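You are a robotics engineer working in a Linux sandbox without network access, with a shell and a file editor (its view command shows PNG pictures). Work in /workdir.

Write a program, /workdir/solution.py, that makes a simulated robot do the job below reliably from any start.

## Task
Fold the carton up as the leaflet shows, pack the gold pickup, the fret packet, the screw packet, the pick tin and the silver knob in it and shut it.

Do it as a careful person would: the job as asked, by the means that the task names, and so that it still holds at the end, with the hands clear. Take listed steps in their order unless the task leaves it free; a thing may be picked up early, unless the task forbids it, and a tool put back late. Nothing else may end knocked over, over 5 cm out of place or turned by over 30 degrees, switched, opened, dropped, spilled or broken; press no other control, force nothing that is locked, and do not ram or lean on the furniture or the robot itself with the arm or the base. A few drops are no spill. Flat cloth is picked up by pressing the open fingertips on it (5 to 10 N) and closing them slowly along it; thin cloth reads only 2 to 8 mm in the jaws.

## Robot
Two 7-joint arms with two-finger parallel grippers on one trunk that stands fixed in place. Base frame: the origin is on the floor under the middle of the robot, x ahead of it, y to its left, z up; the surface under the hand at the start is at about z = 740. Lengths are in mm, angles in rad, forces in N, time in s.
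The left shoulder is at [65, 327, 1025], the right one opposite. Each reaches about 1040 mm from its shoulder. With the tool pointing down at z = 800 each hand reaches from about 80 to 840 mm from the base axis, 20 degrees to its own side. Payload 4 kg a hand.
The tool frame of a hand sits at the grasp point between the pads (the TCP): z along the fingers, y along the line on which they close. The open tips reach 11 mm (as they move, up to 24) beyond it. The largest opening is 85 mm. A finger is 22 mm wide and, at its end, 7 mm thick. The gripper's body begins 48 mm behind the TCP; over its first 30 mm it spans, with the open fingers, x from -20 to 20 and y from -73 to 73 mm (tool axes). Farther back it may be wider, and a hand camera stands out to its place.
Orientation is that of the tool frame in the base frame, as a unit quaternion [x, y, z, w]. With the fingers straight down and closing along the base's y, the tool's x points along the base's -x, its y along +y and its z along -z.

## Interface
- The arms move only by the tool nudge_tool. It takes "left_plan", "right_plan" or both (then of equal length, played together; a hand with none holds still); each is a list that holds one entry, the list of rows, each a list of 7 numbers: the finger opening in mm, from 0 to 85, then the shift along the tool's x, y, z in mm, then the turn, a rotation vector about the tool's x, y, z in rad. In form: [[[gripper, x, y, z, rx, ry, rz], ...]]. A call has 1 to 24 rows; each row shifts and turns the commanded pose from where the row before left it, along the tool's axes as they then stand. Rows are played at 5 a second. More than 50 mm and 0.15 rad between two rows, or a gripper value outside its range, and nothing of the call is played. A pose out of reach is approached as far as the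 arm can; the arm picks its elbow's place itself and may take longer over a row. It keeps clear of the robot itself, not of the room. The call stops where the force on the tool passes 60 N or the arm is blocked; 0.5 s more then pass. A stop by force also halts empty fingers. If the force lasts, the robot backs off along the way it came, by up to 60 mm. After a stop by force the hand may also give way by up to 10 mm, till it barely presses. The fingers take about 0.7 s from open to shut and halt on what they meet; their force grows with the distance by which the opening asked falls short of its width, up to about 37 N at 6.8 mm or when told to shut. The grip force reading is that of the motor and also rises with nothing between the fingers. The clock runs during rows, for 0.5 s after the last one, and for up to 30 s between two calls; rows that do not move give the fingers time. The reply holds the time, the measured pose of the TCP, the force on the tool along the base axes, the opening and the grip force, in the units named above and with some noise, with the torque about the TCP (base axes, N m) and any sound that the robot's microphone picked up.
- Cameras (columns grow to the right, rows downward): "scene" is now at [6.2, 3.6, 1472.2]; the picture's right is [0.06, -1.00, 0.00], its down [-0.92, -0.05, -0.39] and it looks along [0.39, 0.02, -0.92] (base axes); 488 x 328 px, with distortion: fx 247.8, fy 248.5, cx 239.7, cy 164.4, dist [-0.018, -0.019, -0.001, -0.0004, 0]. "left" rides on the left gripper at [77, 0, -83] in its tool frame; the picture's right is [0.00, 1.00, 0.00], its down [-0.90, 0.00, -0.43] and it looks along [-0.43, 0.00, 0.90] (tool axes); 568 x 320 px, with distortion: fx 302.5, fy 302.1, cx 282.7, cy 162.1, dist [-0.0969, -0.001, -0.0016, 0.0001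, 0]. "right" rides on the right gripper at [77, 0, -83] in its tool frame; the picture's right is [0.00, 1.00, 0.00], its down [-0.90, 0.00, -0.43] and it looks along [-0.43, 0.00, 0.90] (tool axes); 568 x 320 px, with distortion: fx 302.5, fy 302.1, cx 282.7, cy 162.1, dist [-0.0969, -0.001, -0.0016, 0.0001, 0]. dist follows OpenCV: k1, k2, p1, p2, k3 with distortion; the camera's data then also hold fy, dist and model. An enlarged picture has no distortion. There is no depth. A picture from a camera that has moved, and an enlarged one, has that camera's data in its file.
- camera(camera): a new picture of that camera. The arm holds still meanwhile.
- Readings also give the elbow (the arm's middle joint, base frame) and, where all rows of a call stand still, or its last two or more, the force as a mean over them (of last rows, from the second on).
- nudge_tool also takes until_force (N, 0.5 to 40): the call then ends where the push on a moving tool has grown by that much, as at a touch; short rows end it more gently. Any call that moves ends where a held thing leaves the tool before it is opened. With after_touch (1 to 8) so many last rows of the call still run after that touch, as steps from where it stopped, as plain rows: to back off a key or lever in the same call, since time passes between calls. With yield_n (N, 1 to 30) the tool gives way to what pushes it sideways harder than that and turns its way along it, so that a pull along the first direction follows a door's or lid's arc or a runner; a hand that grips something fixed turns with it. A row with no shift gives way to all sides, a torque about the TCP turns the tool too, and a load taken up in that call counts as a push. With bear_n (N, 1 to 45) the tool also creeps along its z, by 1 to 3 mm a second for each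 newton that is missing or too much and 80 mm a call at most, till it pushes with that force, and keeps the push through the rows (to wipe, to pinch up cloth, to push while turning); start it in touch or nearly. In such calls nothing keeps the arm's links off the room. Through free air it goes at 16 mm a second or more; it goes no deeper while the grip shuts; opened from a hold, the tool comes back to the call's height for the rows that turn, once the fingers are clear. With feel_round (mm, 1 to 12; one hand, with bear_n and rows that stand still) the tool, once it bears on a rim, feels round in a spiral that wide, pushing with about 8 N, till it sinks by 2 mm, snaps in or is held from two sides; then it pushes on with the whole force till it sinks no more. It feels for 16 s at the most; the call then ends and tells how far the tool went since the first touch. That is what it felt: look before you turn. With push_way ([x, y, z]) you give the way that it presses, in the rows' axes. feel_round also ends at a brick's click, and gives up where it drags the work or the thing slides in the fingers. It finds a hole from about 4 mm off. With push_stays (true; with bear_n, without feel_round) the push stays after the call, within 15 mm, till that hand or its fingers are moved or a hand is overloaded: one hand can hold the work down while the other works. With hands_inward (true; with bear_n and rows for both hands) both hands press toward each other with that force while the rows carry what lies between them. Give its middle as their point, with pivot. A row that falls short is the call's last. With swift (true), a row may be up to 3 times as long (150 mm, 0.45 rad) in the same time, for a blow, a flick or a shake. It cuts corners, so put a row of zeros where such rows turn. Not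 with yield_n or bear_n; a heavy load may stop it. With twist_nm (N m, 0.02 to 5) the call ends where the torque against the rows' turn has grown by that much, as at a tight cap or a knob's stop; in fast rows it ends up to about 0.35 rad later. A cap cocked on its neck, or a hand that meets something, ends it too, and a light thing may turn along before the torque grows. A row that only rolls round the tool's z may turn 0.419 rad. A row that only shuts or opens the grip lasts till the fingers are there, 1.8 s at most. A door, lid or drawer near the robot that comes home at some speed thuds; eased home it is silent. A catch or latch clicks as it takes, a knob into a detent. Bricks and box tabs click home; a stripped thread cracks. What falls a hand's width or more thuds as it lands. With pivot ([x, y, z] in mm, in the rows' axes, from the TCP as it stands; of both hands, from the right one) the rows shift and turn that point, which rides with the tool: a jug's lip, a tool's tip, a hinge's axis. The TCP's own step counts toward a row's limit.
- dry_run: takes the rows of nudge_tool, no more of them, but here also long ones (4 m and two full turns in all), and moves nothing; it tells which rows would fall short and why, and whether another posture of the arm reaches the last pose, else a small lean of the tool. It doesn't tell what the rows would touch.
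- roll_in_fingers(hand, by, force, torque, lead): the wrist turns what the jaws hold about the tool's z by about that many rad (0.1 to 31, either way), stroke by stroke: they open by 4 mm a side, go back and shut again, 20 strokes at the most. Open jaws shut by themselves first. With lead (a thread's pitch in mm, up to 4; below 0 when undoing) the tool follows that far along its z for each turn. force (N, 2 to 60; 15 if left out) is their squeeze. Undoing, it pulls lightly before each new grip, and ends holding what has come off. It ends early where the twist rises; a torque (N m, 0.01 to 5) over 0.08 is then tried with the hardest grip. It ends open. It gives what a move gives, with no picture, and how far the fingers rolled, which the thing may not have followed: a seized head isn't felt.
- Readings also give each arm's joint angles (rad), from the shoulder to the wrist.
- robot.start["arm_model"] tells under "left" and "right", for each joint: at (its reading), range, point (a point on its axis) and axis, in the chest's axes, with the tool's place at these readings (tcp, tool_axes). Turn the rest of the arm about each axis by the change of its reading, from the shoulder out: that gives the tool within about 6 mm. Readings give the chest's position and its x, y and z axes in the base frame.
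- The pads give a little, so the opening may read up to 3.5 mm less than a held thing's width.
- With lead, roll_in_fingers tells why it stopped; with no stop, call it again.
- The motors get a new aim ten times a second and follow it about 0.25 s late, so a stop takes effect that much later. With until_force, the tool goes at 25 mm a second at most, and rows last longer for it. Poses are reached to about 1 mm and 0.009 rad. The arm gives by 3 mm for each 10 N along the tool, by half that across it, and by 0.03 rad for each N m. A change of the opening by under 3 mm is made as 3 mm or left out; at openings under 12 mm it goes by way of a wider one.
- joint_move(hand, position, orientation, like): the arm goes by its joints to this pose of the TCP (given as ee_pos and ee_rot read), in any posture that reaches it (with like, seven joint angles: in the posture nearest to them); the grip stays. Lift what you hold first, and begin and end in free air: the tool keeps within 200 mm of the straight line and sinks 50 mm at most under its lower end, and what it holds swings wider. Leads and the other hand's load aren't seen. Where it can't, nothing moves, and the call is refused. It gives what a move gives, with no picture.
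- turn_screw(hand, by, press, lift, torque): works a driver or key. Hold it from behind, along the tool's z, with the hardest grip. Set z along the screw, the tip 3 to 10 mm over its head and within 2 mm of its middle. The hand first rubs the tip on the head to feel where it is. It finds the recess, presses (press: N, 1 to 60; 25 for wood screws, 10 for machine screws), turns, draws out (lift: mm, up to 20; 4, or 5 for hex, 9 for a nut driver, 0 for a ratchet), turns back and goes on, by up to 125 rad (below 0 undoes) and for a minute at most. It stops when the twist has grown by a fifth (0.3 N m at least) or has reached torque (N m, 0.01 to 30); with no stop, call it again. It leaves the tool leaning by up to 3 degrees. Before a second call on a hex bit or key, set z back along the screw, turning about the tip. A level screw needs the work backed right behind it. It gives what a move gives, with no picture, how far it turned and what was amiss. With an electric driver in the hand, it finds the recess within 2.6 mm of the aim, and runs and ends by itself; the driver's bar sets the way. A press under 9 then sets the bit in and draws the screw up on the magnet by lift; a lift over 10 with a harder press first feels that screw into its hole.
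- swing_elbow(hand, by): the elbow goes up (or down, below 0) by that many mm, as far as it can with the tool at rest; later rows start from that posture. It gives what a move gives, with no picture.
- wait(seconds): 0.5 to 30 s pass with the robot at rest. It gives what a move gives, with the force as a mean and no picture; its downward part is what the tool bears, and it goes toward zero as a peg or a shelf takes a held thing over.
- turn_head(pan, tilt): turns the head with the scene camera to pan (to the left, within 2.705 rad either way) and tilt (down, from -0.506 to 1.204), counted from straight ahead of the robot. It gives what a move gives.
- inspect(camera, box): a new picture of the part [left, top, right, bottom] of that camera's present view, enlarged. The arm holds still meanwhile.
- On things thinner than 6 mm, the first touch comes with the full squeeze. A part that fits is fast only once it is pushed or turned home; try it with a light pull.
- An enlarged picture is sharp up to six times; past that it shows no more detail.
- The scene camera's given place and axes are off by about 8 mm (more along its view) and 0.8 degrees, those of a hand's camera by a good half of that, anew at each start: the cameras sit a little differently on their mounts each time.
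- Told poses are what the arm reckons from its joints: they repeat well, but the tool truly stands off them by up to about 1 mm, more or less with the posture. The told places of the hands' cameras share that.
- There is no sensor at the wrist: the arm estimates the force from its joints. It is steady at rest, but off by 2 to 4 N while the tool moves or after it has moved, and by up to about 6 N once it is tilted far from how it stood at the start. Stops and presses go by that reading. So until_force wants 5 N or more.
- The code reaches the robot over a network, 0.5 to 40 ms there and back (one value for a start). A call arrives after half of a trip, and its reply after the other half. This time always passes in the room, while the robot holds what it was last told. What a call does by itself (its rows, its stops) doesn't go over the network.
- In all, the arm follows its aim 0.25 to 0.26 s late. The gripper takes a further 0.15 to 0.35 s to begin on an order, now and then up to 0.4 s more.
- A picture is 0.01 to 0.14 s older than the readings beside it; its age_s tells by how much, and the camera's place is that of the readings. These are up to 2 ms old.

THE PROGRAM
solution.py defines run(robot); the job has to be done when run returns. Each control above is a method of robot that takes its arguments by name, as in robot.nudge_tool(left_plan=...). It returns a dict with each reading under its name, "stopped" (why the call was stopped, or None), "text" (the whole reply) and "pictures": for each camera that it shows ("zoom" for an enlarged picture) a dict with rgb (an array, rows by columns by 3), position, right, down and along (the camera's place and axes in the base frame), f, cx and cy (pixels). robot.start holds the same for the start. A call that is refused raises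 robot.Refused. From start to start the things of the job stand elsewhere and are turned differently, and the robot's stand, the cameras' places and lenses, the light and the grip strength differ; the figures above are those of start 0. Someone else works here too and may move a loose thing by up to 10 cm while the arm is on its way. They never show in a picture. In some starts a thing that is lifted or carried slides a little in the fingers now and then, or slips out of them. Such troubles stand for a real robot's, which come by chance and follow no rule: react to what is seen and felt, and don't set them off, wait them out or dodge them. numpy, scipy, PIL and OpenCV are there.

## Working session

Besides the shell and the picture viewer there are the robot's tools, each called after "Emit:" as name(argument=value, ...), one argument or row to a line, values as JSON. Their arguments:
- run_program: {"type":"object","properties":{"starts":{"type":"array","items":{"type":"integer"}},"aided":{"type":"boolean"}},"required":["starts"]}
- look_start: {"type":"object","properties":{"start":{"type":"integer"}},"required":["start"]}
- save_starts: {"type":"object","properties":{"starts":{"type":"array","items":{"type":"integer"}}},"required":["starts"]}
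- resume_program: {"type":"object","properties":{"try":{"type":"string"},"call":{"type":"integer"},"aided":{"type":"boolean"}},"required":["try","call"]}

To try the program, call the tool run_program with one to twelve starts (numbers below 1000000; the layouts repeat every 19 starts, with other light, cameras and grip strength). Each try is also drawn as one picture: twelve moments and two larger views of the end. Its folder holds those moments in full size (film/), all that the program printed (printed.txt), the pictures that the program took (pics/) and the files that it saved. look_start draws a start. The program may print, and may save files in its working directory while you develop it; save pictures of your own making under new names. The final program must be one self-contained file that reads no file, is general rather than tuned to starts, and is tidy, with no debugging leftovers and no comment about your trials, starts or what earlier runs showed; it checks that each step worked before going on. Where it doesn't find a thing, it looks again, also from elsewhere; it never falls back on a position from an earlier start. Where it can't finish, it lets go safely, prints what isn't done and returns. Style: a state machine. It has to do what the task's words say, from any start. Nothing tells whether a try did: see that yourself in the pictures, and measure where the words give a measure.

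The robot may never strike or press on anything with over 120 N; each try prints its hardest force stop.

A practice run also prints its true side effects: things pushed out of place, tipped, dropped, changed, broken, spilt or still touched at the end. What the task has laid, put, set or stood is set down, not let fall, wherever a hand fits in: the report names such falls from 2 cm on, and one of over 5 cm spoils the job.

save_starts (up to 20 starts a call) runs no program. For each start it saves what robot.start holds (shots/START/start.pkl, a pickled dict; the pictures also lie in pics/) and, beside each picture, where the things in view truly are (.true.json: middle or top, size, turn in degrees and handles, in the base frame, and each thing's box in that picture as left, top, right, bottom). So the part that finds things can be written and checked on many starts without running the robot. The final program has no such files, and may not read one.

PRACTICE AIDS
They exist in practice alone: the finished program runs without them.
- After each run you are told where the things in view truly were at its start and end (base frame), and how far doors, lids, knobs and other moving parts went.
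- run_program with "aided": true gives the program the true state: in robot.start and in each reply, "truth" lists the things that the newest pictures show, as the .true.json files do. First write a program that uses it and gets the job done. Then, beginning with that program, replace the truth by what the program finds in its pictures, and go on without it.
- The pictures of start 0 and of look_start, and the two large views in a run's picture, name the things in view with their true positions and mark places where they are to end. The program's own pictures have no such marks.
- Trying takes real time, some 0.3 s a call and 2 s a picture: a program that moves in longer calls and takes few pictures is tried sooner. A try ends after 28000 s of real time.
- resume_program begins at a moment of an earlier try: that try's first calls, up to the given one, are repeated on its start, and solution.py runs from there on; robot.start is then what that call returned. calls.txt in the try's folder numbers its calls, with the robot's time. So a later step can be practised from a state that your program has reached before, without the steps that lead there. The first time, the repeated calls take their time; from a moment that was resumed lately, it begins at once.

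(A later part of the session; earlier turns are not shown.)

```bash
cd /workdir; cat src/e_plan.py src/f_moves.py
```

```text
# ---------------------------------------------------------------- planning

def distance_to(mask):
    return ndimage.distance_transform_edt(mask == 0) * CELL if mask.any() else np.full(mask.shape, 1e3)


def footprint(solids):
    return hulls(GRID.shape[:2], [cells(s) for s in solids])


def lookup(field, points):
    column, row = np.moveaxis(np.round(cells(points)).astype(int), -1, 0)
    return field[np.clip(row, 0, field.shape[0] - 1), np.clip(column, 0, field.shape[1] - 1)]


def placed(places, points):
    """Flat points of the carton at each of many places."""
    c, s = cos(places[..., 2:]), sin(places[..., 2:])
    x, y = np.transpose(points)
    return np.stack([places[..., :1] + c * x - s * y, places[..., 1:2] + s * x + c * y], -1)


class TableMap:
    """Distances to the table's edge, to the things that must stay put and to the things to pack."""

    def __init__(self, picture, frame, angles, items):
        self.frame, self.items = frame, items
        self.solids = [frame.point(s) for s in slabs(angles)]
        pixels = picture.project(GRID)
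        table = picture.sample(picture.table, pixels) > 0.5
        known = picture.sample(picture.cover(self.solids + [item.solid() for item in items.values()]), pixels) > 0
        top = hulls(table.shape, [np.argwhere(self.large(ndimage.binary_opening(table), 150))[:, ::-1]])
        self.edge = distance_to(1 - top) - distance_to(top)
        fixed = ndimage.binary_opening((self.edge > 10) & ~table & (distance_to(known) > 9), np.ones((2, 2)))
        self.low, self.tall = distance_to(fixed), distance_to(self.large(fixed, 900))
        self.to_item = {name: distance_to(footprint([item.solid()])) for name, item in items.items()}
        self.walls = np.vstack([frame.point(fold(angles, name, prism(rim(panel.outline, 5)[0], MID)))
                                for name, panel in PANELS.items()])

    @staticmethod
    def large(mask, least):
        labels = ndimage.label(mask)[0]
        return mask & (np.bincount(labels.ravel()) >= least)[labels]

    def room(self, pose, apart_from):
        """The least gap between a hand and anything but the named thing."""
        half, tip = pose.gap / 2, tip_reach(pose.gap)
        balls = np.array([(x, s * (half + y), tip + z, r) for s in (1, -1) for x, y, z, r in FINGER_BALLS] + HAND_BALLS)
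        middles, radii = balls[:, :3] @ pose.R.T + pose.p, balls[:, 3]
        height = middles[:, 2] - radii - TABLE
        near = np.min([lookup(field, middles) for name, field in self.to_item.items() if name != apart_from]
                      + [lookup(self.low, middles)], 0)
        gaps = np.minimum(np.maximum(near - radii, height - 26), lookup(self.tall, middles) - radii)
        walls = spatial.distance.cdist(middles, self.walls[self.walls[:, 2] > TABLE + 6])
        return min(gaps.min(), (walls.min(1, initial=1e3) - radii).min(), height[-len(HAND_BALLS):].min())


# The hand as balls: x, y, z and radius in the tool's axes, those of a finger counted from its pad's end.
FINGER_BALLS = [(-5, 5, -7, 7), (5, 5, -7, 7), (0, 6, -25, 11), (0, 16, -50, 17)]
HAND_BALLS = [(0, 55, -62, 20), (0, -55, -62, 20), (0, 0, -90, 42), (0, 0, -140, 48), (0, 0, -200, 48),
              (0, 0, -260, 48), (80, 0, -100, 24), (55, 30, -153, 28), (55, -30, -153, 28), (-45, 0, -104, 22)]


class Site(NamedTuple):
    """What a stage of the work asks of the carton's place. Points are in the carton's frame."""
    ideal: tuple
    least: tuple
    most: tuple
    clear: list
    headroom: list
    carried: list


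def strip(a, b):
    return list(np.linspace(a, b, int(np.linalg.norm(np.subtract(b, a)) / 15) + 2))


BLANK_SITE = Site((465, 165, -90), (445, 20, -102), (530, 260, -78),
                  clear=strip((-180, -110), (-180, 110)) + strip((180, -110), (180, 110)) + strip((0, -195), (40, -195)),
                  headroom=strip((-200, 190), (200, 190)),
                  carried=[(5, -180), (35, -180), (-162, 0), (-162, 30), (162, 0), (162, 30), (-95, -90), (95, -90),
                           (-110, 230), (110, 230)])
BOX_SITE = Site((400, 180, -90), (370, 40, -102), (420, 270, -78),
                clear=strip((-160, 100), (-160, 220)) + strip((160, 100), (160, 220)) + strip((-60, 305), (0, 305)),
                headroom=strip((-90, 340), (70, 340)) + strip((-240, 230), (240, 230)),
                carried=[(-100, -68), (100, -68), (-148, 182), (-148, 208), (148, 182), (148, 208), (-30, 297)])


class Route:
    """The best place for a stage of the work and a clear way there for the carton."""

    def __init__(self, table, site, goal=None):
        self.table, self.site, start = table, site, table.frame.place
        shape = footprint(table.solids)
        border = max(cv2.findContours(shape, cv2.RETR_EXTERNAL, cv2.CHAIN_APPROX_NONE)[0], key=len)[::4, 0]
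        self.border = table.frame.local(GRID[border[:, 1], border[:, 0]])[:, :2]
        self.to_items = np.min([*table.to_item.values(), np.full(shape.shape, 1e3)], 0)
        steps = np.array([10.0, 10.0, 4.0])
        origin = start if goal is None else goal
        ranges = [o + d * np.arange(np.floor((min(a, s) - o) / d) - 3, np.ceil((max(b, s) - o) / d) + 4)
                  for a, b, s, o, d in zip(site.least, site.most, start, origin, steps)]
        nodes = np.stack(np.meshgrid(*ranges, indexing="ij"), -1)
        index = np.arange(nodes[..., 0].size).reshape(nodes.shape[:3])
        nodes = nodes.reshape(-1, 3)
        a = np.concatenate([np.delete(index, -1, k).ravel() for k in range(3)])
        b = np.concatenate([np.delete(index, 0, k).ravel() for k in range(3)])
        toll = 1 + self.risk(nodes)
        graph = sparse.csr_matrix(((toll[a] + toll[b]) / 2, (a, b)), shape=(len(nodes),) * 2)
        first = np.linalg.norm((nodes - start) / steps, axis=1).argmin()
        cost, before = sparse.csgraph.dijkstra(graph, False, first, return_predecessors=True)
        if goal is None:
            ends = np.flatnonzero(((nodes >= site.least) & (nodes <= site.most)).all(1))
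            way = [ends[np.argmin(0.05 * cost[ends] + self.unfitness(nodes[ends]))]]
        else:
            way = [np.linalg.norm(nodes - goal, axis=1).argmin()]
        while way[-1] != first:
            way.append(before[way[-1]])
        self.way, self.goal = nodes[way[::-1]], nodes[way[0]]

    def risk(self, places):
        border = placed(places, self.border)
        fixed, loose, edge = (lookup(f, border).min(-1) for f in (self.table.low, self.to_items, self.table.edge))
        return np.maximum(0, 22 - fixed) ** 2 + 0.5 * np.maximum(0, 18 - loose) + 0.3 * np.maximum(0, -40 - edge)

    def unfitness(self, places):
        table, site = self.table, self.site
        clear = placed(places, np.vstack([self.border, site.clear]))
        lacks = [18 - lookup(table.low, clear), 12 - lookup(table.tall, placed(places, site.headroom)),
                 12 - lookup(table.edge, placed(places, site.carried))]
        crowding = sum(np.clip(20 - lookup(field, clear).min(-1), 0, 10) for field in table.to_item.values())
        return ((((places - site.ideal) / [20, 45, 6]) ** 2).sum(-1) + 0.4 * crowding
                + sum(0.15 * np.maximum(0, lack.max(-1)) ** 2 for lack in lacks))

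    def leg(self, longest):
        """The farthest place on the way that a straight move of this length reaches as safely."""
        start, risks = self.table.frame.place, self.risk(self.way)
        for i in range(len(self.way) - 1, 0, -1):
            if self.risk(np.linspace(start, self.way[i], 15)).max() <= risks[:i + 1].max() + 2:
                break
        else:
            i = min(1, len(self.way) - 1)
        move = self.way[i] - start
        return start + move * min(1, longest / max(travel(move), 1))

    def swept(self):
        """The cells that the carton and the hands will need."""
        last = np.vstack([self.border, self.site.clear])
        return footprint([*placed(self.way, self.border), placed(self.goal, last)])

    def in_the_way(self):
        """The things that the carton would come nearer to than is safe."""
        last = placed(self.goal, np.vstack([self.border, self.site.clear]))
        inside = footprint([self.table.frame.point(prism(self.border, 0))])
        names = []
        for name, field in self.table.to_item.items():
            gaps = lookup(field, placed(self.way, self.border)).min(-1)
            on_card = lookup(inside, self.table.items[name].place) and gaps[0] > 14
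            if on_card or lookup(field, last).min() < 10 or gaps.min() < min(6, gaps[0] - 3):
                names.append(name)
        return names


def travel(move):
    """The length of a move of the carton, its turn included."""
    return float(np.hypot(*move[:2]) + 1.6 * abs(move[2]))


class Grasp(NamedTuple):
    """A way to take a thing: the direction in which the jaws close, the lean and the openings."""
    item: Item
    yaw: float
    lean: tuple
    width: float
    gap: float

    @property
    def upright(self):
        return self.lean == (0, 0) and self.width == self.item.size[0]

    def pose(self, place=None, yaw=None, floor=0.0):
        frame = Frame(*(self.item.place if place is None else place)[:2], self.yaw if yaw is None else yaw)
        z = floor + 4.5 + TIP_HALF_WIDTH * abs(sin(self.lean[1])) + (self.width / 2 + 5) * abs(sin(self.lean[0]))
        return frame.pose([0, z * np.tan(np.radians(self.lean[1])) - 10 * sin(self.lean[1]), z], self.lean,
                          gap=self.width).opened(self.gap)


def in_reach(pose):
    return LEAST_STRETCH < pose.stretch("right") < MOST_STRETCH and np.hypot(*pose.drawn(WRIST).p[:2]) > 215


def best_grasp(table, item):
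    """The cost and the grasp by which the right hand takes a thing most safely."""
    if item.round:
        ways = [(yaw, item.size[0]) for yaw in range(-90, -290, -15)]
    else:
        ways = [(wrap(item.place[2] + 90 * k, -290), item.size[k % 2]) for k in range(4)]
    options = []
    for yaw, width in ways:
        for lean in ((side, pitch) for side in (0, -8, 8) for pitch in range(-50, 51, 5)):
            effort = (abs(lean[1]) + 3 * abs(lean[0]) + 30 * (lean != (0, 0)) + 45 * (width != item.size[0])
                      + abs(yaw + 110) / 60)
            options += [(effort + 10 * (spare < 20), Grasp(item, yaw, lean, width, min(85, width + spare)))
                        for spare in (26, 12) if yaw <= -80]
    best = (np.inf, None)
    for effort, grasp in sorted(options, key=lambda option: option[0]):
        if effort >= best[0]:
            break
        pose = grasp.pose()
        if in_reach(pose) and in_reach(pose.raised(80)):
            room = min(table.room(pose.raised(dz), item.name) for dz in (0, 40, 80))
            best = min(best, (effort + max(0, 8 - room) ** 2, grasp), key=lambda option: option[0])
    return best


def free_spot(table, grasp, needed):
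    """The nearest place with room round it, off the needed cells, from which a thing is easy to take."""
    others = [field for name, field in table.to_item.items() if name != grasp.item.name]
    room = np.min([table.low, table.tall - 60, table.edge + 15, distance_to(needed), *others], 0)
    room -= grasp.item.size[1] / 2
    upright = np.linalg.norm(GRID[..., :2] - SHOULDER["right"][:2], axis=-1)
    cost = (np.linalg.norm(GRID[..., :2] - grasp.item.place[:2], axis=-1) + 0.5 * np.maximum(0, 45 - room) ** 2
            + 20 * np.maximum(0, upright - 660))[::3, ::3]
    for point in GRID[::3, ::3].reshape(-1, 3)[np.argsort(cost, None)[:400]]:
        pose = grasp.pose(point)
        if in_reach(pose) and in_reach(pose.raised(80)) and lookup(room, point) > 10 \
                and table.room(pose, grasp.item.name) > 5:
            return point
    raise Hitch(f"there is no free place for the {grasp.item.name}")


# ---------------------------------------------------------------- the hands' ways round the carton

class Edge(NamedTuple):
    """How a flat panel is taken up by its edge, and where the other hand pins the card meanwhile."""
    hand: str
    hinge: tuple
    width: float
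    roll: float
    leans: tuple
    pin: tuple
    pin_lean: tuple


EDGES = {"inner wall": Edge("right", (20, -119.5), FRONT_EDGE - 119.5, -90, (20, 20), (-3, 45), (-3, 30)),
         "flap": Edge("left", (-30, FLAP_Y), FLAP, 90, (14, 14), (30, 150), (18, -20)),
         **{h + " side": Edge(h, (s * SIDE_X, 15), SIDE_HEIGHT, 0, (18, 30), (s * 4, -18), (-s * 25, -6))
            for h, s in SIGN.items()},
         **{h + " wing": Edge(h, (s * WING_X, 195), WING, 0, (18, 30), (-s * 5, 165), (-s * 25, -6))
            for h, s in SIGN.items()}}


def pad_at(frame, name, distance, z, lean=6.5, gap=36):
    """The outer finger's pad at this distance beyond a panel's crease."""
    edge, out = EDGES[name], np.array(PANELS[name].outward)
    return frame.pose([*(edge.hinge + distance * out), z], lean * out, edge.roll, gap, out)


def load_way(frame, name, press):
    """The pad comes down beside the cut edge and presses against it."""
    w = EDGES[name].width
    return [pad_at(frame, name, w + d, z)
            for d, z in ((6, 30), (6, 5), (6, -1.5), (6, -1.5), (1, -1.5), (-2, -1.5), (-press, -1.5), (-press, -1.5))]


def flick_way(frame, name, press):
    """The pad swings the edge up by friction, far enough to leave the crease bent."""
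    w = EDGES[name].width
    r = w - press
    return ([pad_at(frame, name, r * cos(a), (r + 4) * sin(a)) for a in (17, 36, 56)]
            + [pad_at(frame, name, r * cos(56), w + 12, 10)])


def under_way(frame, name):
    """The pad goes round the raised edge and in under it."""
    w, lean = EDGES[name].width, EDGES[name].leans[0]
    return [pad_at(frame, name, d, z, lean) for d, z in ((w + 11, w + 12), (w + 11, 4), (w - 10, 4))]


def arc_way(frame, name, angles):
    """The pad follows the panel's outer face through these crease angles."""
    r = EDGES[name].width - 10
    return [pad_at(frame, name, r * cos(a) + MID * sin(a), MID + r * sin(a) - MID * cos(a),
                   np.interp(a, [40, 100], EDGES[name].leans)) for a in angles]


def ear_way(frame, sx, sy, angles):
    """Shut fingers swing an ear of a standing side inward."""
    way = []
    for a in angles:
        along, normal = np.array([-sx * sin(a), sy * cos(a)]), np.array([sx * cos(a), sy * sin(a)])
        tip = [sx * SIDE_X, sy * EAR_Y] + 44 * along + normal * (MID + abs(normal) @ [12, TIP_HALF_WIDTH])
        way.append(frame.pose([*tip, 12], (0, sy * np.interp(a, [0, 90], [0, 10]))))
    return way


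def face_point(angles, name, y):
    """A point on the middle line of a panel's outer face, and that face's normal."""
    point, beyond = fold(angles, name, np.array([[0, y, 0], [0, y, -1.0]]))
    return point, beyond - point


def inner_wall_point(wall, top, r):
    return face_point({"front wall": wall, "wall top": top, "inner wall": top}, "inner wall", -LID_Y - WALL_TOP - r)


def front_way(frame):
    """The front finger's pad stands the front wall up by the inner wall."""
    return [frame.pose(inner_wall_point(wall, top, 32)[0] + [20, 0, 0], (0, -lean), -90, 40, (0, -1))
            for wall, top, lean in ((10, 5, 20), (20, 10, 20), (30, 14, 20), (42, 19, 20), (54, 23, 22), (66, 28, 26),
                                    (78, 33, 30), (88, 38, 30), (88, 45, 30))]


def roll_way(frame):
    """The back finger rolls the inner wall over while the front finger keeps the front wall upright."""
    def at(y, z, lean, gap):
        return frame.pose([20, y, z], (0, -lean), -90, gap, (0, 1))

    way = [at(-145, 115, 15, 50), at(-145, 62, 20, 50)]
    for wall, top, lean in ((46, 18, 25), (58, 23, 25), (70, 28, 25), (80, 32, 25), (90, 37, 25), (90, 45, 22),
                            (90, 52, 18), (90, 60, 12), (90, 68, 6), (90, 75, 0), (90, 81, 0)):
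        point, normal = inner_wall_point(wall, top, 32 if top < 50 else 35)
        _, y, z = point + normal * TIP_THICKNESS * max(0, -normal @ [0, cos(lean), sin(lean)])
        way += [at(y, z, lean, min(50, (y + 71) / cos(lean)) if top > 35 else 50)] * 2
    return way


def over_front(frame, x, z, gap):
    """The jaws astride the doubled front wall."""
    return frame.pose([x, -BASE_Y + WALL_TOP / 2, z], roll=-90, gap=gap)


def with_back_wall(frame, pose, angle):
    """A pose over the flat lid, carried along as the back wall rises."""
    hinge, R = frame.point([0, BASE_Y, MID]), frame.R @ turn(angle, 0, 0) @ frame.R.T
    return Pose(hinge + R @ (pose.p - hinge), R @ pose.R, pose.gap)


def behind_lid(frame, x, angles, lean, roll):
    """Shut fingers behind the lid's far end as lid and back wall swing up as one."""
    way = []
    for a in angles:
        y, z = [BASE_Y, MID] + 174 * np.array([cos(a), sin(a)]) - 20 * np.array([sin(lean), cos(lean)])
        way.append(frame.poke(np.array([x, y, max(z, 3)]), [0, cos(lean), -sin(lean)], (0, lean), roll))
    return way


def on_lid(frame, x, back, lid, lean, roll):
    """Shut fingers on the lid's outer face."""
    point, normal = face_point({"back wall": back, "lid": lid}, "lid", LID_Y + 106)
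    return frame.poke(point + [x, 0, 0], normal, (0, lean), roll)


def on_flap(frame, lid, flap, off=0.0, shift=0.0):
    """The rear edge of the shut fingertips on the flap's outer face."""
    point, normal = face_point({"back wall": 90, "lid": lid, "flap": flap}, "flap", FLAP_Y + 27)
    return rear_edge(frame, *(point + off * normal + [0, shift, 0])[1:])


def rear_edge(frame, y, z):
    return frame.pose([0, y - TIP_HALF_WIDTH * cos(10), z - TIP_HALF_WIDTH * sin(10)], (0, -10))


def astride_lid(frame, lid, back=0.0):
    """One fingertip backs the back wall while the other holds the lid down."""
    rear = np.array([0, BASE_Y + MID + back, 35.0])
    point, normal = face_point({"back wall": 90, "lid": lid}, "lid", LID_Y)
    lean = 90 - lid + np.degrees(np.arcsin((point - rear) @ normal / 70))
    return frame.pose(rear, (0, lean), 90, 70, (0, 1))
```

```bash
cd /workdir; cat src/g_job.py; cat dev/aid.py
```

```text
# ---------------------------------------------------------------- the job

SIDES = [h + " side" for h in HANDS]
FRONT_EARS = [h + " front ear" for h in HANDS]
BACK_EARS = [h + " back ear" for h in HANDS]
WINGS = [h + " wing" for h in HANDS]
FRONT = ["front wall", "wall top", "inner wall"]
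LOCKED = {**dict.fromkeys(SIDES, 89.0), **dict.fromkeys(FRONT_EARS, 90.0), **dict(zip(FRONT, (90.0, 80.0, 100.0)))}
TABLE_CORNERS = np.array([[x, y, TABLE] for x in (190, 1000) for y in (-540, 540)])


class GiveUp(Exception):
    """The job can't be finished."""


class Job:
    """The state machine. A state looks, does one thing that is still due and names the next state."""

    def __init__(self, robot):
        self.arms = Arms(robot)
        self.eyes = Eyes(self.arms)
        self.frame, self.goal, self.table = None, None, None
        self.angles, self.springy, self.packed, self.mistaken = {}, set(), {}, []
        self.tries, self.clamping = {}, None

    def run(self):
        state = self.survey
        try:
            while state:
                try:
                    state = state()
                except (Hitch, self.arms.robot.Refused) as hitch:
                    print(f"{state.__name__}: {hitch}")
                    self.attempt("recovering in " + state.__name__, 8)
                    self.withdraw()
        except GiveUp as reason:
            names = [s.__name__ for s in self.stages()]
            print(f"Gave up: {reason}. Not done: {', '.join(names[names.index(state.__name__):])}.")
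        self.withdraw()

    def stages(self):
        return [self.survey, self.place_blank, self.calibrate, self.fold_sides, self.fold_ears, self.raise_front,
                self.lock_front, self.place_box, self.crease_lid, self.raise_lid, self.pack, self.shut]

    def attempt(self, what, limit):
        """Counts the tries at something, from 0."""
        self.tries[what] = self.tries.get(what, -1) + 1
        if self.tries[what] >= limit:
            raise GiveUp(f"{what} failed {limit} times")
        return self.tries[what]

    # -- getting out of the way and looking

    def withdraw(self):
        """Lets go and lifts both hands clear."""
        for _ in range(3):
            try:
                if self.clamping:
                    pose = self.arms.aim[self.clamping]
                    self.arms.move(self.clamping, [pose.opened(min(85, self.arms.gap(self.clamping) + 14))] * 4)
                    self.clamping = None
                self.arms.go({h: [pose.drawn(40), pose.drawn(40).above(200)] for h, pose in self.arms.aim.items()
                              if pose.p[2] < TABLE + 200} or {"left": [self.arms.aim["left"]]})
                return
            except (Hitch, self.arms.robot.Refused):
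                continue

    @staticmethod
    def far_pose(hand):
        return Frame(300, -450 * SIGN[hand]).pose([0, 0, 300])

    def near_pose(self, hand):
        x, y, _ = self.frame.place
        return Frame(min(x, 450), y + 230 if hand == "left" else min(y - 260, -70)).pose([0, 0, 190])

    def park(self, far=False):
        """Takes the hands out of the scene camera's view of the carton, or of the whole table."""
        ways = {}
        for hand, pose in self.arms.aim.items():
            goal = self.far_pose(hand) if far else self.near_pose(hand)
            if np.linalg.norm(pose.p - goal.p) > 20:
                clear = pose.above(215 if self.angles.get("back wall") else 125)
                ways[hand] = [clear, clear.shifted([0, -SIGN[hand] * 70, 20]), goal]
        if ways:
            self.arms.go(ways)
        self.arms.sync(*(h for h in HANDS if np.linalg.norm(self.arms.lag(h)) > 4))

    def steady_panels(self):
        """The panels that lie flat or are locked, so that their outline tells the carton's place."""
        steady = []
        for name, panel in PANELS.items():
            if name not in self.springy and (not panel.parent or panel.parent in steady):
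                steady.append(name)
        return steady

    def solids(self):
        return [self.frame.point(s) for s in slabs(self.angles)]

    def carton_view(self):
        corners = np.vstack(self.solids())
        return self.eyes.view(np.vstack([corners + [d, d, 0] for d in (-30, 30)]))

    def locate(self):
        """Finds the carton, near its last place or else anywhere, and gives the picture."""
        for retry in range(4):
            if retry or self.frame is None:
                self.park(far=True)
                self.eyes.turn_head((0.0, 0.0, 0.15, -0.15)[retry], 0.98)
                guess = self.frame.place if self.frame else np.array([450.0, 150.0, -90.0])
                swing = 40 if self.angles else 180
                place = search_carton(self.eyes.whole, self.angles, guess, guess[2] + np.arange(-swing, swing, 5.0))[0]
                self.frame = Frame(*place)
            picture = self.carton_view()
            place, share = fit_outline([picture], self.frame.place, self.angles, self.steady_panels())
            if share > 0.5:
                self.frame = Frame(*place)
                return picture
        raise GiveUp("the carton can't be found")

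    def look(self, *names):
        """Finds the carton again and measures these creases."""
        self.park()
        picture = self.locate()
        for name in names:
            if name in self.springy:
                self.angles[name] = self.measure(picture, name)

    def measure(self, picture, name):
        return measure_crease(picture, self.frame, self.angles, name)

    def in_box(self, point):
        x, y, _ = self.frame.local([*point[:2], TABLE])
        return self.angles.get("front wall") == LOCKED["front wall"] and abs(x) < SIDE_X and abs(y) < BASE_Y

    def sight(self, picture, allowed, least=0.55):
        def may_lie(point):
            return allowed(point) and all(np.linalg.norm(point[:2] - p) > 25 for p in self.mistaken)

        return find_items(picture, picture.cover(self.solids()), may_lie, least)

    def map_table(self):
        """Finds the carton, the things to pack that are still on the table and whatever else is there."""
        self.park(far=True)
        self.locate()
        picture = self.eyes.view(TABLE_CORNERS, 2)
        edge = TableMap(picture, self.frame, self.angles, {}).edge
        items = self.sight(picture, lambda p: lookup(edge, p) > -10 and not self.in_box(p))
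        self.table = TableMap(picture, self.frame, self.angles, items)

    # -- handling the card

    def pin(self, hand, point, lean, depth, first):
        """One hand presses the card to the table while the other comes to hover over its first pose."""
        def wide(h, pose):
            inward = max(0.0, 120 - SIGN[h] * self.frame.local(pose.p)[0])
            return pose.above(125).shifted(self.frame.vector(SIGN[h] * inward, 0, 0))

        down = [self.frame.poke(np.array([*point, CARD + z]), [0, 0, 1], lean) for z in (75, 12, -depth, -depth)]
        self.arms.go({hand: [wide(hand, down[0])] + down, OTHER[hand]: [wide(OTHER[hand], first), first.above(100)]})
        if self.arms.lag(hand)[2] > depth + 8:
            raise Hitch("the pinning finger stands on something")

    def take_up(self, name, press):
        """Pins the card and brings a finger under a panel, flicking its edge up first if it lies flat."""
        edge, frame = EDGES[name], self.frame
        holder, load, under = OTHER[edge.hand], load_way(frame, name, press), under_way(frame, name)
        flat = self.angles.get(name, 0) < 25
        self.pin(holder, edge.pin, edge.pin_lean, 16, load[0] if flat else under[0])
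        self.springy.add(name)
        if flat:
            pinned = self.arms.aim[holder]
            braced = pinned.shifted(frame.vector(*PANELS[name].outward, 0) * 6)
            self.arms.go({edge.hand: load, holder: [pinned] * 5 + [braced]})
            self.arms.move(edge.hand, flick_way(frame, name, press))
            self.arms.go({edge.hand: under, holder: [pinned]})
        else:
            self.arms.move(edge.hand, under)

    def crease(self, name, end, seconds):
        """Folds a panel well past where it is to stay, since card springs back."""
        retry = self.attempt("creasing the " + name, 6)
        hand = EDGES[name].hand
        self.take_up(name, (10, 12, 8)[retry % 3])
        self.arms.move(hand, arc_way(self.frame, name, [*np.linspace(20, end, int(end / 15)), end, end]))
        if seconds:
            self.arms.wait(seconds)
        back = arc_way(self.frame, name, np.linspace(end, 0.5 * end - 5, 5)[1:])
        away = back[-1].shifted(self.frame.vector(*PANELS[name].outward, 0) * 14)
        self.arms.move(hand, back + [away, away.raised(60)])
        self.angles[name] = 0.55 * end

    def crease_ear(self, name, end, seconds):
        self.attempt("folding the " + name, 5)
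        hand = name.split()[0]
        sx, sy = SIGN[hand], PANELS[name].outward[1]
        first = self.angles.get(name, 0) - 45
        way = ear_way(self.frame, sx, sy, [first, *np.linspace(first + 20, end, int((end - first) / 18)), end])
        self.pin(OTHER[hand], (-sx * 15, -sy * 22), (-sx * 18, -sy * 10), 9, way[0])
        self.springy.add(name)
        self.arms.move(hand, way)
        if seconds:
            self.arms.wait(seconds)
        back = ear_way(self.frame, sx, sy, [end - 20, 110, 90, 70, 58])
        self.arms.move(hand, back + [back[-1].raised(70)])
        self.angles[name] = 0.53 * end

    def drag_blank(self, goal):
        """Two fingers draw the blank over the table. It lags behind them, so they go a little farther."""
        start = self.frame.place
        move = 1.2 * (goal - start)

        def finger(hand, u, z):
            frame = Frame(*(start[:2] + u * move[:2]), -90 + (u - 0.5) * move[2])
            return frame.pose([SIGN[hand] * 88, 0, z], (SIGN[hand] * 8, 0))

        slide = np.linspace(0, 1, int(travel(move) / 5) + 3)
        self.arms.go({h: [finger(h, 0, z) for z in (110, 60, 12, -3, -3)] + [finger(h, u, -3) for u in slide]
                      + [finger(h, 1, -3), finger(h, 1, 60)] for h in HANDS})
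        self.frame = Frame(*goal)

    def pull_box(self, goal):
        """The right hand slides the box over the table by its front wall."""
        self.arms.move("right", [over_front(self.frame, 0, z, 40) for z in (130, 75, 75, 25)])
        self.clamping = "right"
        self.arms.move("right", [over_front(self.frame, 0, 25, 5)] * 4)
        if not 5.5 < self.arms.gap("right") < 16:
            raise Hitch("the jaws missed the front wall")
        self.frame = Frame(*goal)
        self.arms.move("right", [over_front(self.frame, 0, 25, 5)] * 2, step=12)
        self.arms.move("right", [over_front(self.frame, 0, z, 40) for z in (25, 25, 25, 25, 100)])
        self.clamping = None

    def bring(self, site, mover, longest):
        """Does one step toward having the carton at a fit place, and tells whether it is there."""
        self.attempt("placing the carton", 30)
        self.map_table()
        route = Route(self.table, site, self.goal)
        self.goal = route.goal
        blocking = [self.table.items[name] for name in route.in_the_way()]
        if blocking:
            self.set_aside(self.choose(blocking), route.swept())
            return False
        miss = self.goal - self.frame.place
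        if np.hypot(*miss[:2]) < 7 and abs(miss[2]) < 2.5:
            self.goal = None
            del self.tries["placing the carton"]
            return True
        mover(route.leg(longest))
        return False

    # -- handling the things to pack

    def choose(self, items):
        cost, grasp = min((best_grasp(self.table, item) for item in items), key=lambda option: option[0])
        if cost > 300:
            raise Hitch("no way to grasp the " + " or the ".join(item.name for item in items))
        return grasp

    def pick(self, grasp):
        """Looks at a thing from close by, grips it and lifts it. Gives the grasp as it was made."""
        name, arms = grasp.item.name, self.arms
        self.attempt("taking the " + name, 10)
        hover = grasp.pose().raised(80).opened(85)
        arms.move("right", [hover.above(260), hover])
        picture = self.eyes.shoot("right")
        seen = self.sight(picture, lambda p: np.linalg.norm(p[:2] - grasp.item.place[:2]) < 130).get(name)
        if seen is None or np.linalg.norm(seen.place[:2] - grasp.item.place[:2]) > 30:
            if name == "silver knob" and self.tries["taking the " + name] % 2:
                self.mistaken.append(grasp.item.place[:2])
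            raise Hitch(f"the {name} is no longer where it was seen")
        swing = wrap(seen.place[2] - grasp.item.place[2], -90, 180) if not seen.round else 0
        if abs(swing) > 15 or seen.size != grasp.item.size:
            grasp = self.choose([seen])
        else:
            grasp = grasp._replace(item=seen, yaw=grasp.yaw + swing)
        pose = grasp.pose()
        arms.move("right", [pose.raised(80), pose.raised(45), pose.raised(32)])
        if arms.move("right", [pose, pose], step=10, until_force=9) and arms.measured("right").p[2] > pose.p[2] + 5:
            raise Hitch(f"a finger met something beside the {name}")
        self.clamping = "right"
        arms.move("right", [pose.opened(grasp.width - 9)] * 5)
        self.check_hold(grasp)
        arms.move("right", [arms.aim["right"].raised(dz) for dz in (15, 70)], carrying=True)
        return grasp

    def check_hold(self, grasp):
        if not -4.5 < self.arms.gap("right") - grasp.width < 5:
            raise Hitch(f"the {grasp.item.name} isn't in the jaws")

    def set_down(self, grasp, via, pose):
        """Carries the held thing over these poses to its place and lets go once it rests there."""
        arms, squeeze = self.arms, grasp.width - 9
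        arms.move("right", [p.opened(squeeze) for p in (*via, pose.raised(70))], carrying=True)
        self.check_hold(grasp)
        arms.move("right", [pose.opened(squeeze)] * 2, step=12, carrying=True, until_force=8)
        self.check_hold(grasp)
        rest = arms.aim["right"].opened(min(85, grasp.width + 7))
        arms.move("right", [rest] * 4 + [rest.raised(25), rest.raised(110)])
        self.clamping = None

    def set_aside(self, grasp, needed):
        """Moves a thing to a free place within easy reach."""
        spot = free_spot(self.table, grasp, needed)
        grasp = self.pick(grasp)
        self.set_down(grasp, [], grasp.pose(spot, floor=0.3))

    def slot(self, item):
        """The thing's own place in the box, or the nearest one that is free."""
        own = np.array(KINDS[item.name].slot, float)
        half = np.array(item.size[:2]) / 2
        limit = [74, 51] - half
        spots = np.mgrid[-limit[0] - 5:limit[0] + 6:2, 2 - limit[1]:limit[1] + 1:2].reshape(2, -1).T
        spots = np.vstack([own, spots])
        cost = np.linalg.norm(spots - own, axis=1)
        for other in self.packed.values():
            corners = self.frame.local(other.solid())[:, :2]
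< truncated lines 318-348 >
... -180)):
            pose = self.frame.pose([x, y, 215], roll=roll, gap=85)
            while pose.stretch("right") > MOST_STRETCH - 10:
                pose = pose.shifted(5 * unit([*(SHOULDER["right"] - pose.p)[:2], 0]))
            self.arms.move("right", [pose, pose])
            pictures.append(self.eyes.shoot("right"))
        self.park()
        scene = self.locate()
        if travel(self.frame.place - before) > 3:
            return self.place_blank
        place, _ = fit_outline(pictures, before, {}, spans=(25, 12))
        place, share = fit_outline(pictures, place, {}, free_mount=True, spans=(12, 5, 3, 3))
        _, scene_share = fit_outline([scene], place, {}, free_place=False, free_mount=True, spans=(28, 12, 5, 3))
        if share < 0.3 or scene_share < 0.5:
            for camera in self.eyes.cameras.values():
                camera.mount = np.zeros(6)
            return self.calibrate
        self.frame = Frame(*place)
        return self.fold_sides

    def fold_sides(self):
        self.look(*SIDES)
        for name in SIDES:
            angle = self.angles.get(name, 0)
            if angle < 82:
                self.crease(name, 152 if angle < 60 else 162, 10)
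                return self.fold_sides
        return self.fold_ears

    def ear_due(self, names):
        """Folds one ear that doesn't stand far enough in. The back ones have to clear the back wall."""
        for name in names:
            angle, back = self.angles.get(name, 0), name in BACK_EARS
            if angle < (88 if back else 68):
                self.crease_ear(name, 168 if back else 158, (15 if angle > 60 else 6) if back else 3 * (angle > 45))
                return True
        return False

    def fold_ears(self):
        self.look(*SIDES, *FRONT_EARS, *BACK_EARS)
        fresh = [name for name in BACK_EARS if self.angles.get(name, 0) < 60]
        return self.fold_ears if self.ear_due(fresh + FRONT_EARS) else self.raise_front

    def raise_front(self):
        self.look(*FRONT)
        if self.angles.get("front wall", 0) > 25:
            return self.lock_front
        retry = self.attempt("raising the front wall", 6)
        self.take_up("inner wall", (10, 12, 8)[retry % 3])
        self.springy.update(FRONT)
        way = front_way(self.frame)
        self.arms.move("right", way, step=25)
        self.arms.wait(2)
        self.arms.move("right", way[:3:-1] + [way[3].shifted(self.frame.vector(0, -15, 0)), way[3].raised(60)])
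        self.angles.update(zip(FRONT, (45, 20, 10)))
        return self.raise_front

    def lock_front(self):
        """Rolls the inner wall over the ears and presses its tabs into the base."""
        retry = self.attempt("locking the front wall", 4)
        frame, arms, edge = self.frame, self.arms, EDGES["inner wall"]
        arms.heard = ""
        if self.angles["wall top"] + self.angles["inner wall"] < 150:
            way = roll_way(frame)
            self.pin("left", edge.pin, edge.pin_lean, 14, way[0])
            arms.move("right", way[:2])
            arms.move("right", way[2:], step=12)
            self.clamping = "right"
            arms.move("right", [over_front(frame, 20, 14, arms.aim["right"].gap)] * 2
                      + [over_front(frame, 20, 14, 5)] * 5)
            arms.move("right", [over_front(frame, 20, 14, 30)] * 4 + [over_front(frame, 20, 80, 30)])
            self.clamping = None
            arms.move("left", [arms.aim["left"].drawn(30), arms.aim["left"].raised(110), self.near_pose("left")])
        for x in (0, -55, 55):
            if arms.heard.count("click") < 2:
                arms.move("right", [frame.pose([x, -64, z], roll=-90) for z in (80, 80, 60, 60, 46, 40, 38 - retry, 80)])
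        clicks = arms.heard.count("click")
        self.angles.update(LOCKED)
        self.springy -= set(SIDES + FRONT_EARS)
        self.look(*FRONT)
        rolled = self.angles["front wall"] > 80 and self.angles["wall top"] + self.angles["inner wall"] > 150
        if not rolled or (clicks < 2 and retry < 1):
            return self.lock_front
        self.angles.update(LOCKED)
        self.springy -= set(FRONT)
        return self.place_box

    def place_box(self):
        return self.crease_lid if self.bring(BOX_SITE, self.pull_box, 200) else self.place_box

    def crease_lid(self):
        """Wings and flap get their creases while the table still backs the lid."""
        self.look(*BACK_EARS, *WINGS, "flap")
        if self.ear_due(BACK_EARS):
            return self.crease_lid
        for name in WINGS:
            angle = self.angles.get(name, 0)
            if angle < 88:
                self.crease(name, 165, 5 if angle < 60 else 15)
                return self.crease_lid
        if self.angles.get("flap", 0) < 25:
            # A flap that is only half folded springs against the front wall and so keeps the lid shut.
            self.crease("flap", 100, 0)
            return self.crease_lid
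        return self.raise_lid

    def raise_lid(self):
        self.look("back wall", "lid")
        frame, arms, back = self.frame, self.arms, self.angles.get("back wall", 0)
        if back > 40:
            return self.pack
        self.attempt("raising the back wall", 5)
        wing = frame.pose([-WING_X + 1, 185, 13], (4, 25))
        self.pin("right", (45, -20), (15, -12), 12, wing.opened(30).raised(50))
        self.springy.update(("back wall", "lid"))
        if back < 12:
            arms.move("left", [wing.opened(30).raised(50)] + [wing.opened(30)] * 2)
            self.clamping = "left"
            arms.move("left", [wing] * 3 + [with_back_wall(frame, wing, a) for a in np.linspace(8, 62, 8)])
            arms.wait(2)
            arms.move("left", [with_back_wall(frame, wing.opened(30).raised(dz), 62) for dz in (0, 0, 0, 60)])
            self.clamping = None
        else:
            arms.move("left", [frame.pose([-170, 200, 190])])
        self.angles.update({"back wall": 49, "lid": 10})
        sweep = behind_lid(frame, -30, range(14, 63, 8), 22, 0)
        arms.move("left", [frame.pose([-100, 200, 190]), frame.pose([-60, 285, 150], (0, 2)),
                           frame.pose([-30, 285, 25], (0, 10))], step=40)
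        sweep += [on_lid(frame, -30, b, c, 22, 0) for b, c in ((62, 15), (70, 18), (78, 21), (85, 22))]
        arms.move("left", sweep, step=25)
        arms.wait(6)
        arms.move("left", sweep[:1:-1] + [frame.pose([-90, 235, 90], (0, 8)), frame.pose([-190, 225, 110])])
        return self.raise_lid

    def pack(self):
        self.attempt("packing", 30)
        self.map_table()
        outside = self.table.items
        self.packed = {name: item for name, item in self.packed.items() if name not in outside}
        missing = [name for name in KINDS if name not in self.packed and name not in outside]
        if missing:
            self.packed.update({n: item for n, item in self.look_in_box().items() if n not in outside})
        if len(self.packed) == len(KINDS):
            return self.shut
        if not outside:
            retry = self.attempt("finding the " + " and the ".join(missing), 5)
            self.mistaken = []
            self.eyes.turn_head((-0.3, 0.3)[retry % 2], (0.98, 0.85)[retry // 2 % 2])
            return self.pack
        grasp = self.choose(outside.values())
        if not grasp.upright:
            self.set_aside(grasp, cv2.dilate(footprint(self.table.solids), np.ones((21, 21), np.uint8)))
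            return self.pack
        grasp = self.pick(grasp)
        spot, yaw = self.slot(grasp.item), self.frame.place[2]
        beside = grasp.pose(self.frame.point([max(190, self.frame.local(self.arms.aim["right"].p)[0]), -10, 0]), yaw, 73)
        self.set_down(grasp, [beside], grasp.pose(spot, yaw, CARD + 0.3))
        self.packed[grasp.item.name] = grasp.item._replace(place=np.r_[spot[:2], yaw])
        self.packed.update({n: item for n, item in self.look_in_box().items() if n in self.packed})
        return self.pack

    def shut(self):
        self.look("back wall", "lid")
        if self.angles["back wall"] > 80 and abs(self.angles["lid"] - 90) < 8:
            return None
        self.attempt("shutting the lid", 5)
        frame, arms = self.frame, self.arms

        def stop(y, z):
            return frame.poke(np.array([0, y, z]), [0, -1, 0], (12, -12))

        def push(*stations):
            return [on_lid(frame, -20, back, lid, lean, 90) for back, lid, lean in stations]

        # The right finger keeps the box from sliding while the left one brings the lid over.
        sweep = behind_lid(frame, -20, (38, 46, 54, 62), 24, 90)
        arms.go({"left": [frame.pose([-190, 235, 110], (0, 8), 90), frame.pose([-20, 240, 90], (0, 15), 90), sweep[0]],
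                 "right": [stop(-80, 120), stop(-76, 20), stop(-BASE_Y - MID, 15)]})
        arms.move("left", sweep[1:] + push((62, 12, 25), (75, 16, 25), (88, 22, 28), (90, 33, 30), (90, 43, 30)), step=25)
        arms.move("right", [stop(-85, 20), stop(-105, 150)])
        arms.move("left", push((90, 52, 32), (90, 60, 35)), step=20)

        # The right finger takes the lid over by its flap, so that the left hand can go astride the hinge.
        arms.move("right", [on_flap(frame, 60, 45, 20), on_flap(frame, 60, 50), on_flap(frame, 60, 62)], step=20)
        arms.move("left", [arms.aim["left"].drawn(30)] + [astride_lid(frame, 60, 10).drawn(30)] * 3
                  + [astride_lid(frame, 60, back) for back in (8, 4, 0)])

        # The flap is bent in behind the front wall and the lid is lowered onto it.
        bends = list(zip((70, 80, 90, 98, 106), (0.9, 1.7, 2.6, 3.3, 4.0)))
        arms.go({"right": [on_flap(frame, 60, flap, shift=d) for flap, d in bends],
                 "left": [astride_lid(frame, 60, -0.7 * d) for _, d in bends]})
        arms.go({"right": [on_flap(frame, lid, 106, shift=4) for lid in (64, 68, 71, 74)],
                 "left": [astride_lid(frame, lid, -3) for lid in (64, 68, 71, 74)]})
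        arms.go({"right": [rear_edge(frame, y, z) for y, z in ((-51, 55), (-53, 54), (-53, 54))],
                 "left": [astride_lid(frame, lid, -3) for lid in (78, 82, 82)]})
        arms.go({"right": [rear_edge(frame, -62, 57), rear_edge(frame, -80, 60), rear_edge(frame, -85, 115)],
                 "left": [astride_lid(frame, 82)]})
        arms.move("left", [astride_lid(frame, lid) for lid in (85, 88, 91, 93, 93)])
        off = astride_lid(frame, 86, 6)
        arms.move("left", [off, off.drawn(60), frame.pose([-200, 90, 200], roll=90)])
        self.angles.update({"back wall": 89, "lid": 91, "flap": 88, **dict.fromkeys(WINGS + BACK_EARS, 92)})
        arms.wait(5)
        return self.shut


def run(robot):
    Job(robot).run()


# ======== development aid (never part of the final program)
import json as _json, time as _time, traceback as _tb
np.set_printoptions(precision=1, suppress=True, linewidth=200)
_T = {}; _seen = {}; _LOG = open("log.txt", "w"); _REC = open("rec.jsonl", "w"); _N = [0]; _JOB = []
def _log(*a): print(*a, file=_LOG, flush=True)
def _nm(n): return n.replace("carton ", "").replace("lid wing", "wing").replace("lid flap", "flap")
def _ab(n): return "".join(w[0] for w in n.split()).upper()
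def _ang(): return " ".join(f"{_ab(_nm(n))}={t['now']:.0f}" for n, t in sorted(_seen.items()) if abs(t.get("now", 0)) > 1.5)
_call = Arms.call
def _c(self, name, **kw):
    r = _call(self, name, **kw); _N[0] += 1
    if r.get("truth") and r.get("pictures"):
        _seen.clear()
        for t in r["truth"]:
            if t["name"] in KINDS and t["name"] in _T and np.linalg.norm(np.subtract(t["centre"], _T[t["name"]]["centre"])) > 3: _log("   moved", t["name"], _T[t["name"]]["centre"], "->", t["centre"], "tilt", t["tilt"])
            _T[t["name"]] = t; _seen[t["name"]] = t
    if r.get("pictures"):
        j = _JOB[0]; cam = j.eyes.cameras[kw["camera"]]
        print(_json.dumps(dict(n=_N[0], call=name, kw=kw, state=_JOB[1:], truth=r.get("truth"), mount=cam.mount.tolist(), green=None if cam.green is None else cam.green.tolist(),
              place=j.frame.place.tolist() if j.frame else None, angles={k: float(v) for k, v in j.angles.items()}, springy=sorted(j.springy))), file=_REC, flush=True)
    where = lambda: " < ".join(f"{f.name}:{f.lineno}" for f in _tb.extract_stack()[::-1] if f.name not in ("_c", "<lambda>", "go", "move", "w"))[:60]
    if r.get("stopped"): _log("   STOP", _N[0], where(), r["stopped"][:110])
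    for l in r.get("text", "").splitlines():
        if any(w in l.lower() for w in ("heard", "short by")): _log("   >", _N[0], where(), l[:200])
    if name == "nudge_tool":
        F = {h: np.linalg.norm(r[h + "_ft_force"]) for h in HANDS}
        if max(F.values()) > 36: _log("   force", _N[0], where(), {h: round(f) for h, f in F.items()})
    return r
Arms.call = _c
def _wrap(n):
    f = getattr(Job, n)
    def w(self):
        _JOB[:] = [self, n]; _log(f"== {n} call {_N[0]} t={self.arms.reply['t']:.0f}")
        try: return f(self)
        except Hitch as h: _log("   HITCH", h); raise
    w.__name__ = n; setattr(Job, n, w)
for _n in "survey place_blank calibrate fold_sides fold_ears raise_front lock_front place_box crease_lid raise_lid pack shut".split(): _wrap(_n)
_fit = fit_outline
def fit_outline(pictures, place, angles, *a, **k):
    p, share = _fit(pictures, place, angles, *a, **k); c = _T.get("carton")
    _log(f"   fit {p} share {share:.2f}", "" if not c else f"err {np.array([*(p[:2] - c['centre'][:2]), wrap(p[2] - c['yaw'])])} tilt {c['tilt']} | {_ang()}")
    return p, share
_meas = Job.measure
def _m(self, picture, name):
    t = [t["now"] for n, t in _seen.items() if _nm(n) == name and "now" in t]
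    v = _meas(self, picture, name) if "measure_crease" in globals() else None
    _log(f"      {name}: seen {v} true {t}")
    return v if v is not None and not USE_TRUTH else t[0] if t else v if v is not None else self.angles[name]
Job.measure = _m
_find = find_items
def find_items(picture, *a, **k):
    found = _find(picture, *a, **k)
    _log("   items", " | ".join(f"{n.split()[0]} {f.match:.2f} " + (str(f.place[:2] - _T[n]["centre"][:2]) if n in _T else str(f.place)) + ("TIPPED" if f.size != KINDS[n].size else "") for n, f in found.items()))
    return found
Job.find_items = None
_pick = Job.pick
def _p(self, g): _log("   pick", g.item.name, g.item.place, f"yaw {g.yaw:.0f}", g.lean, g.width, g.gap); return _pick(self, g)
Job.pick = _p
_route = Route.__init__
def _r(self, *a): _route(self, *a); _log("   route", self.goal, len(self.way), f"unfit {self.unfitness(self.goal):.1f} risk {self.risk(self.way).max():.0f}", self.in_the_way())
Route.__init__ = _r
def _peek(arms, tag):
    if _T: arms.call("camera", camera="scene"); _log("   peek", tag, _ang(), _T["carton"]["centre"], _T["carton"]["yaw"])
USE_TRUTH = True
_run = run
def run(robot):
    t0 = _time.time(); _run(robot); j = _JOB[0]
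    _peek(j.arms, "end"); print(f"{_time.time() - t0:.0f}s", _ang(), {k: v for k, v in j.tries.items() if v and not k.startswith(("pack", "plac"))})
```

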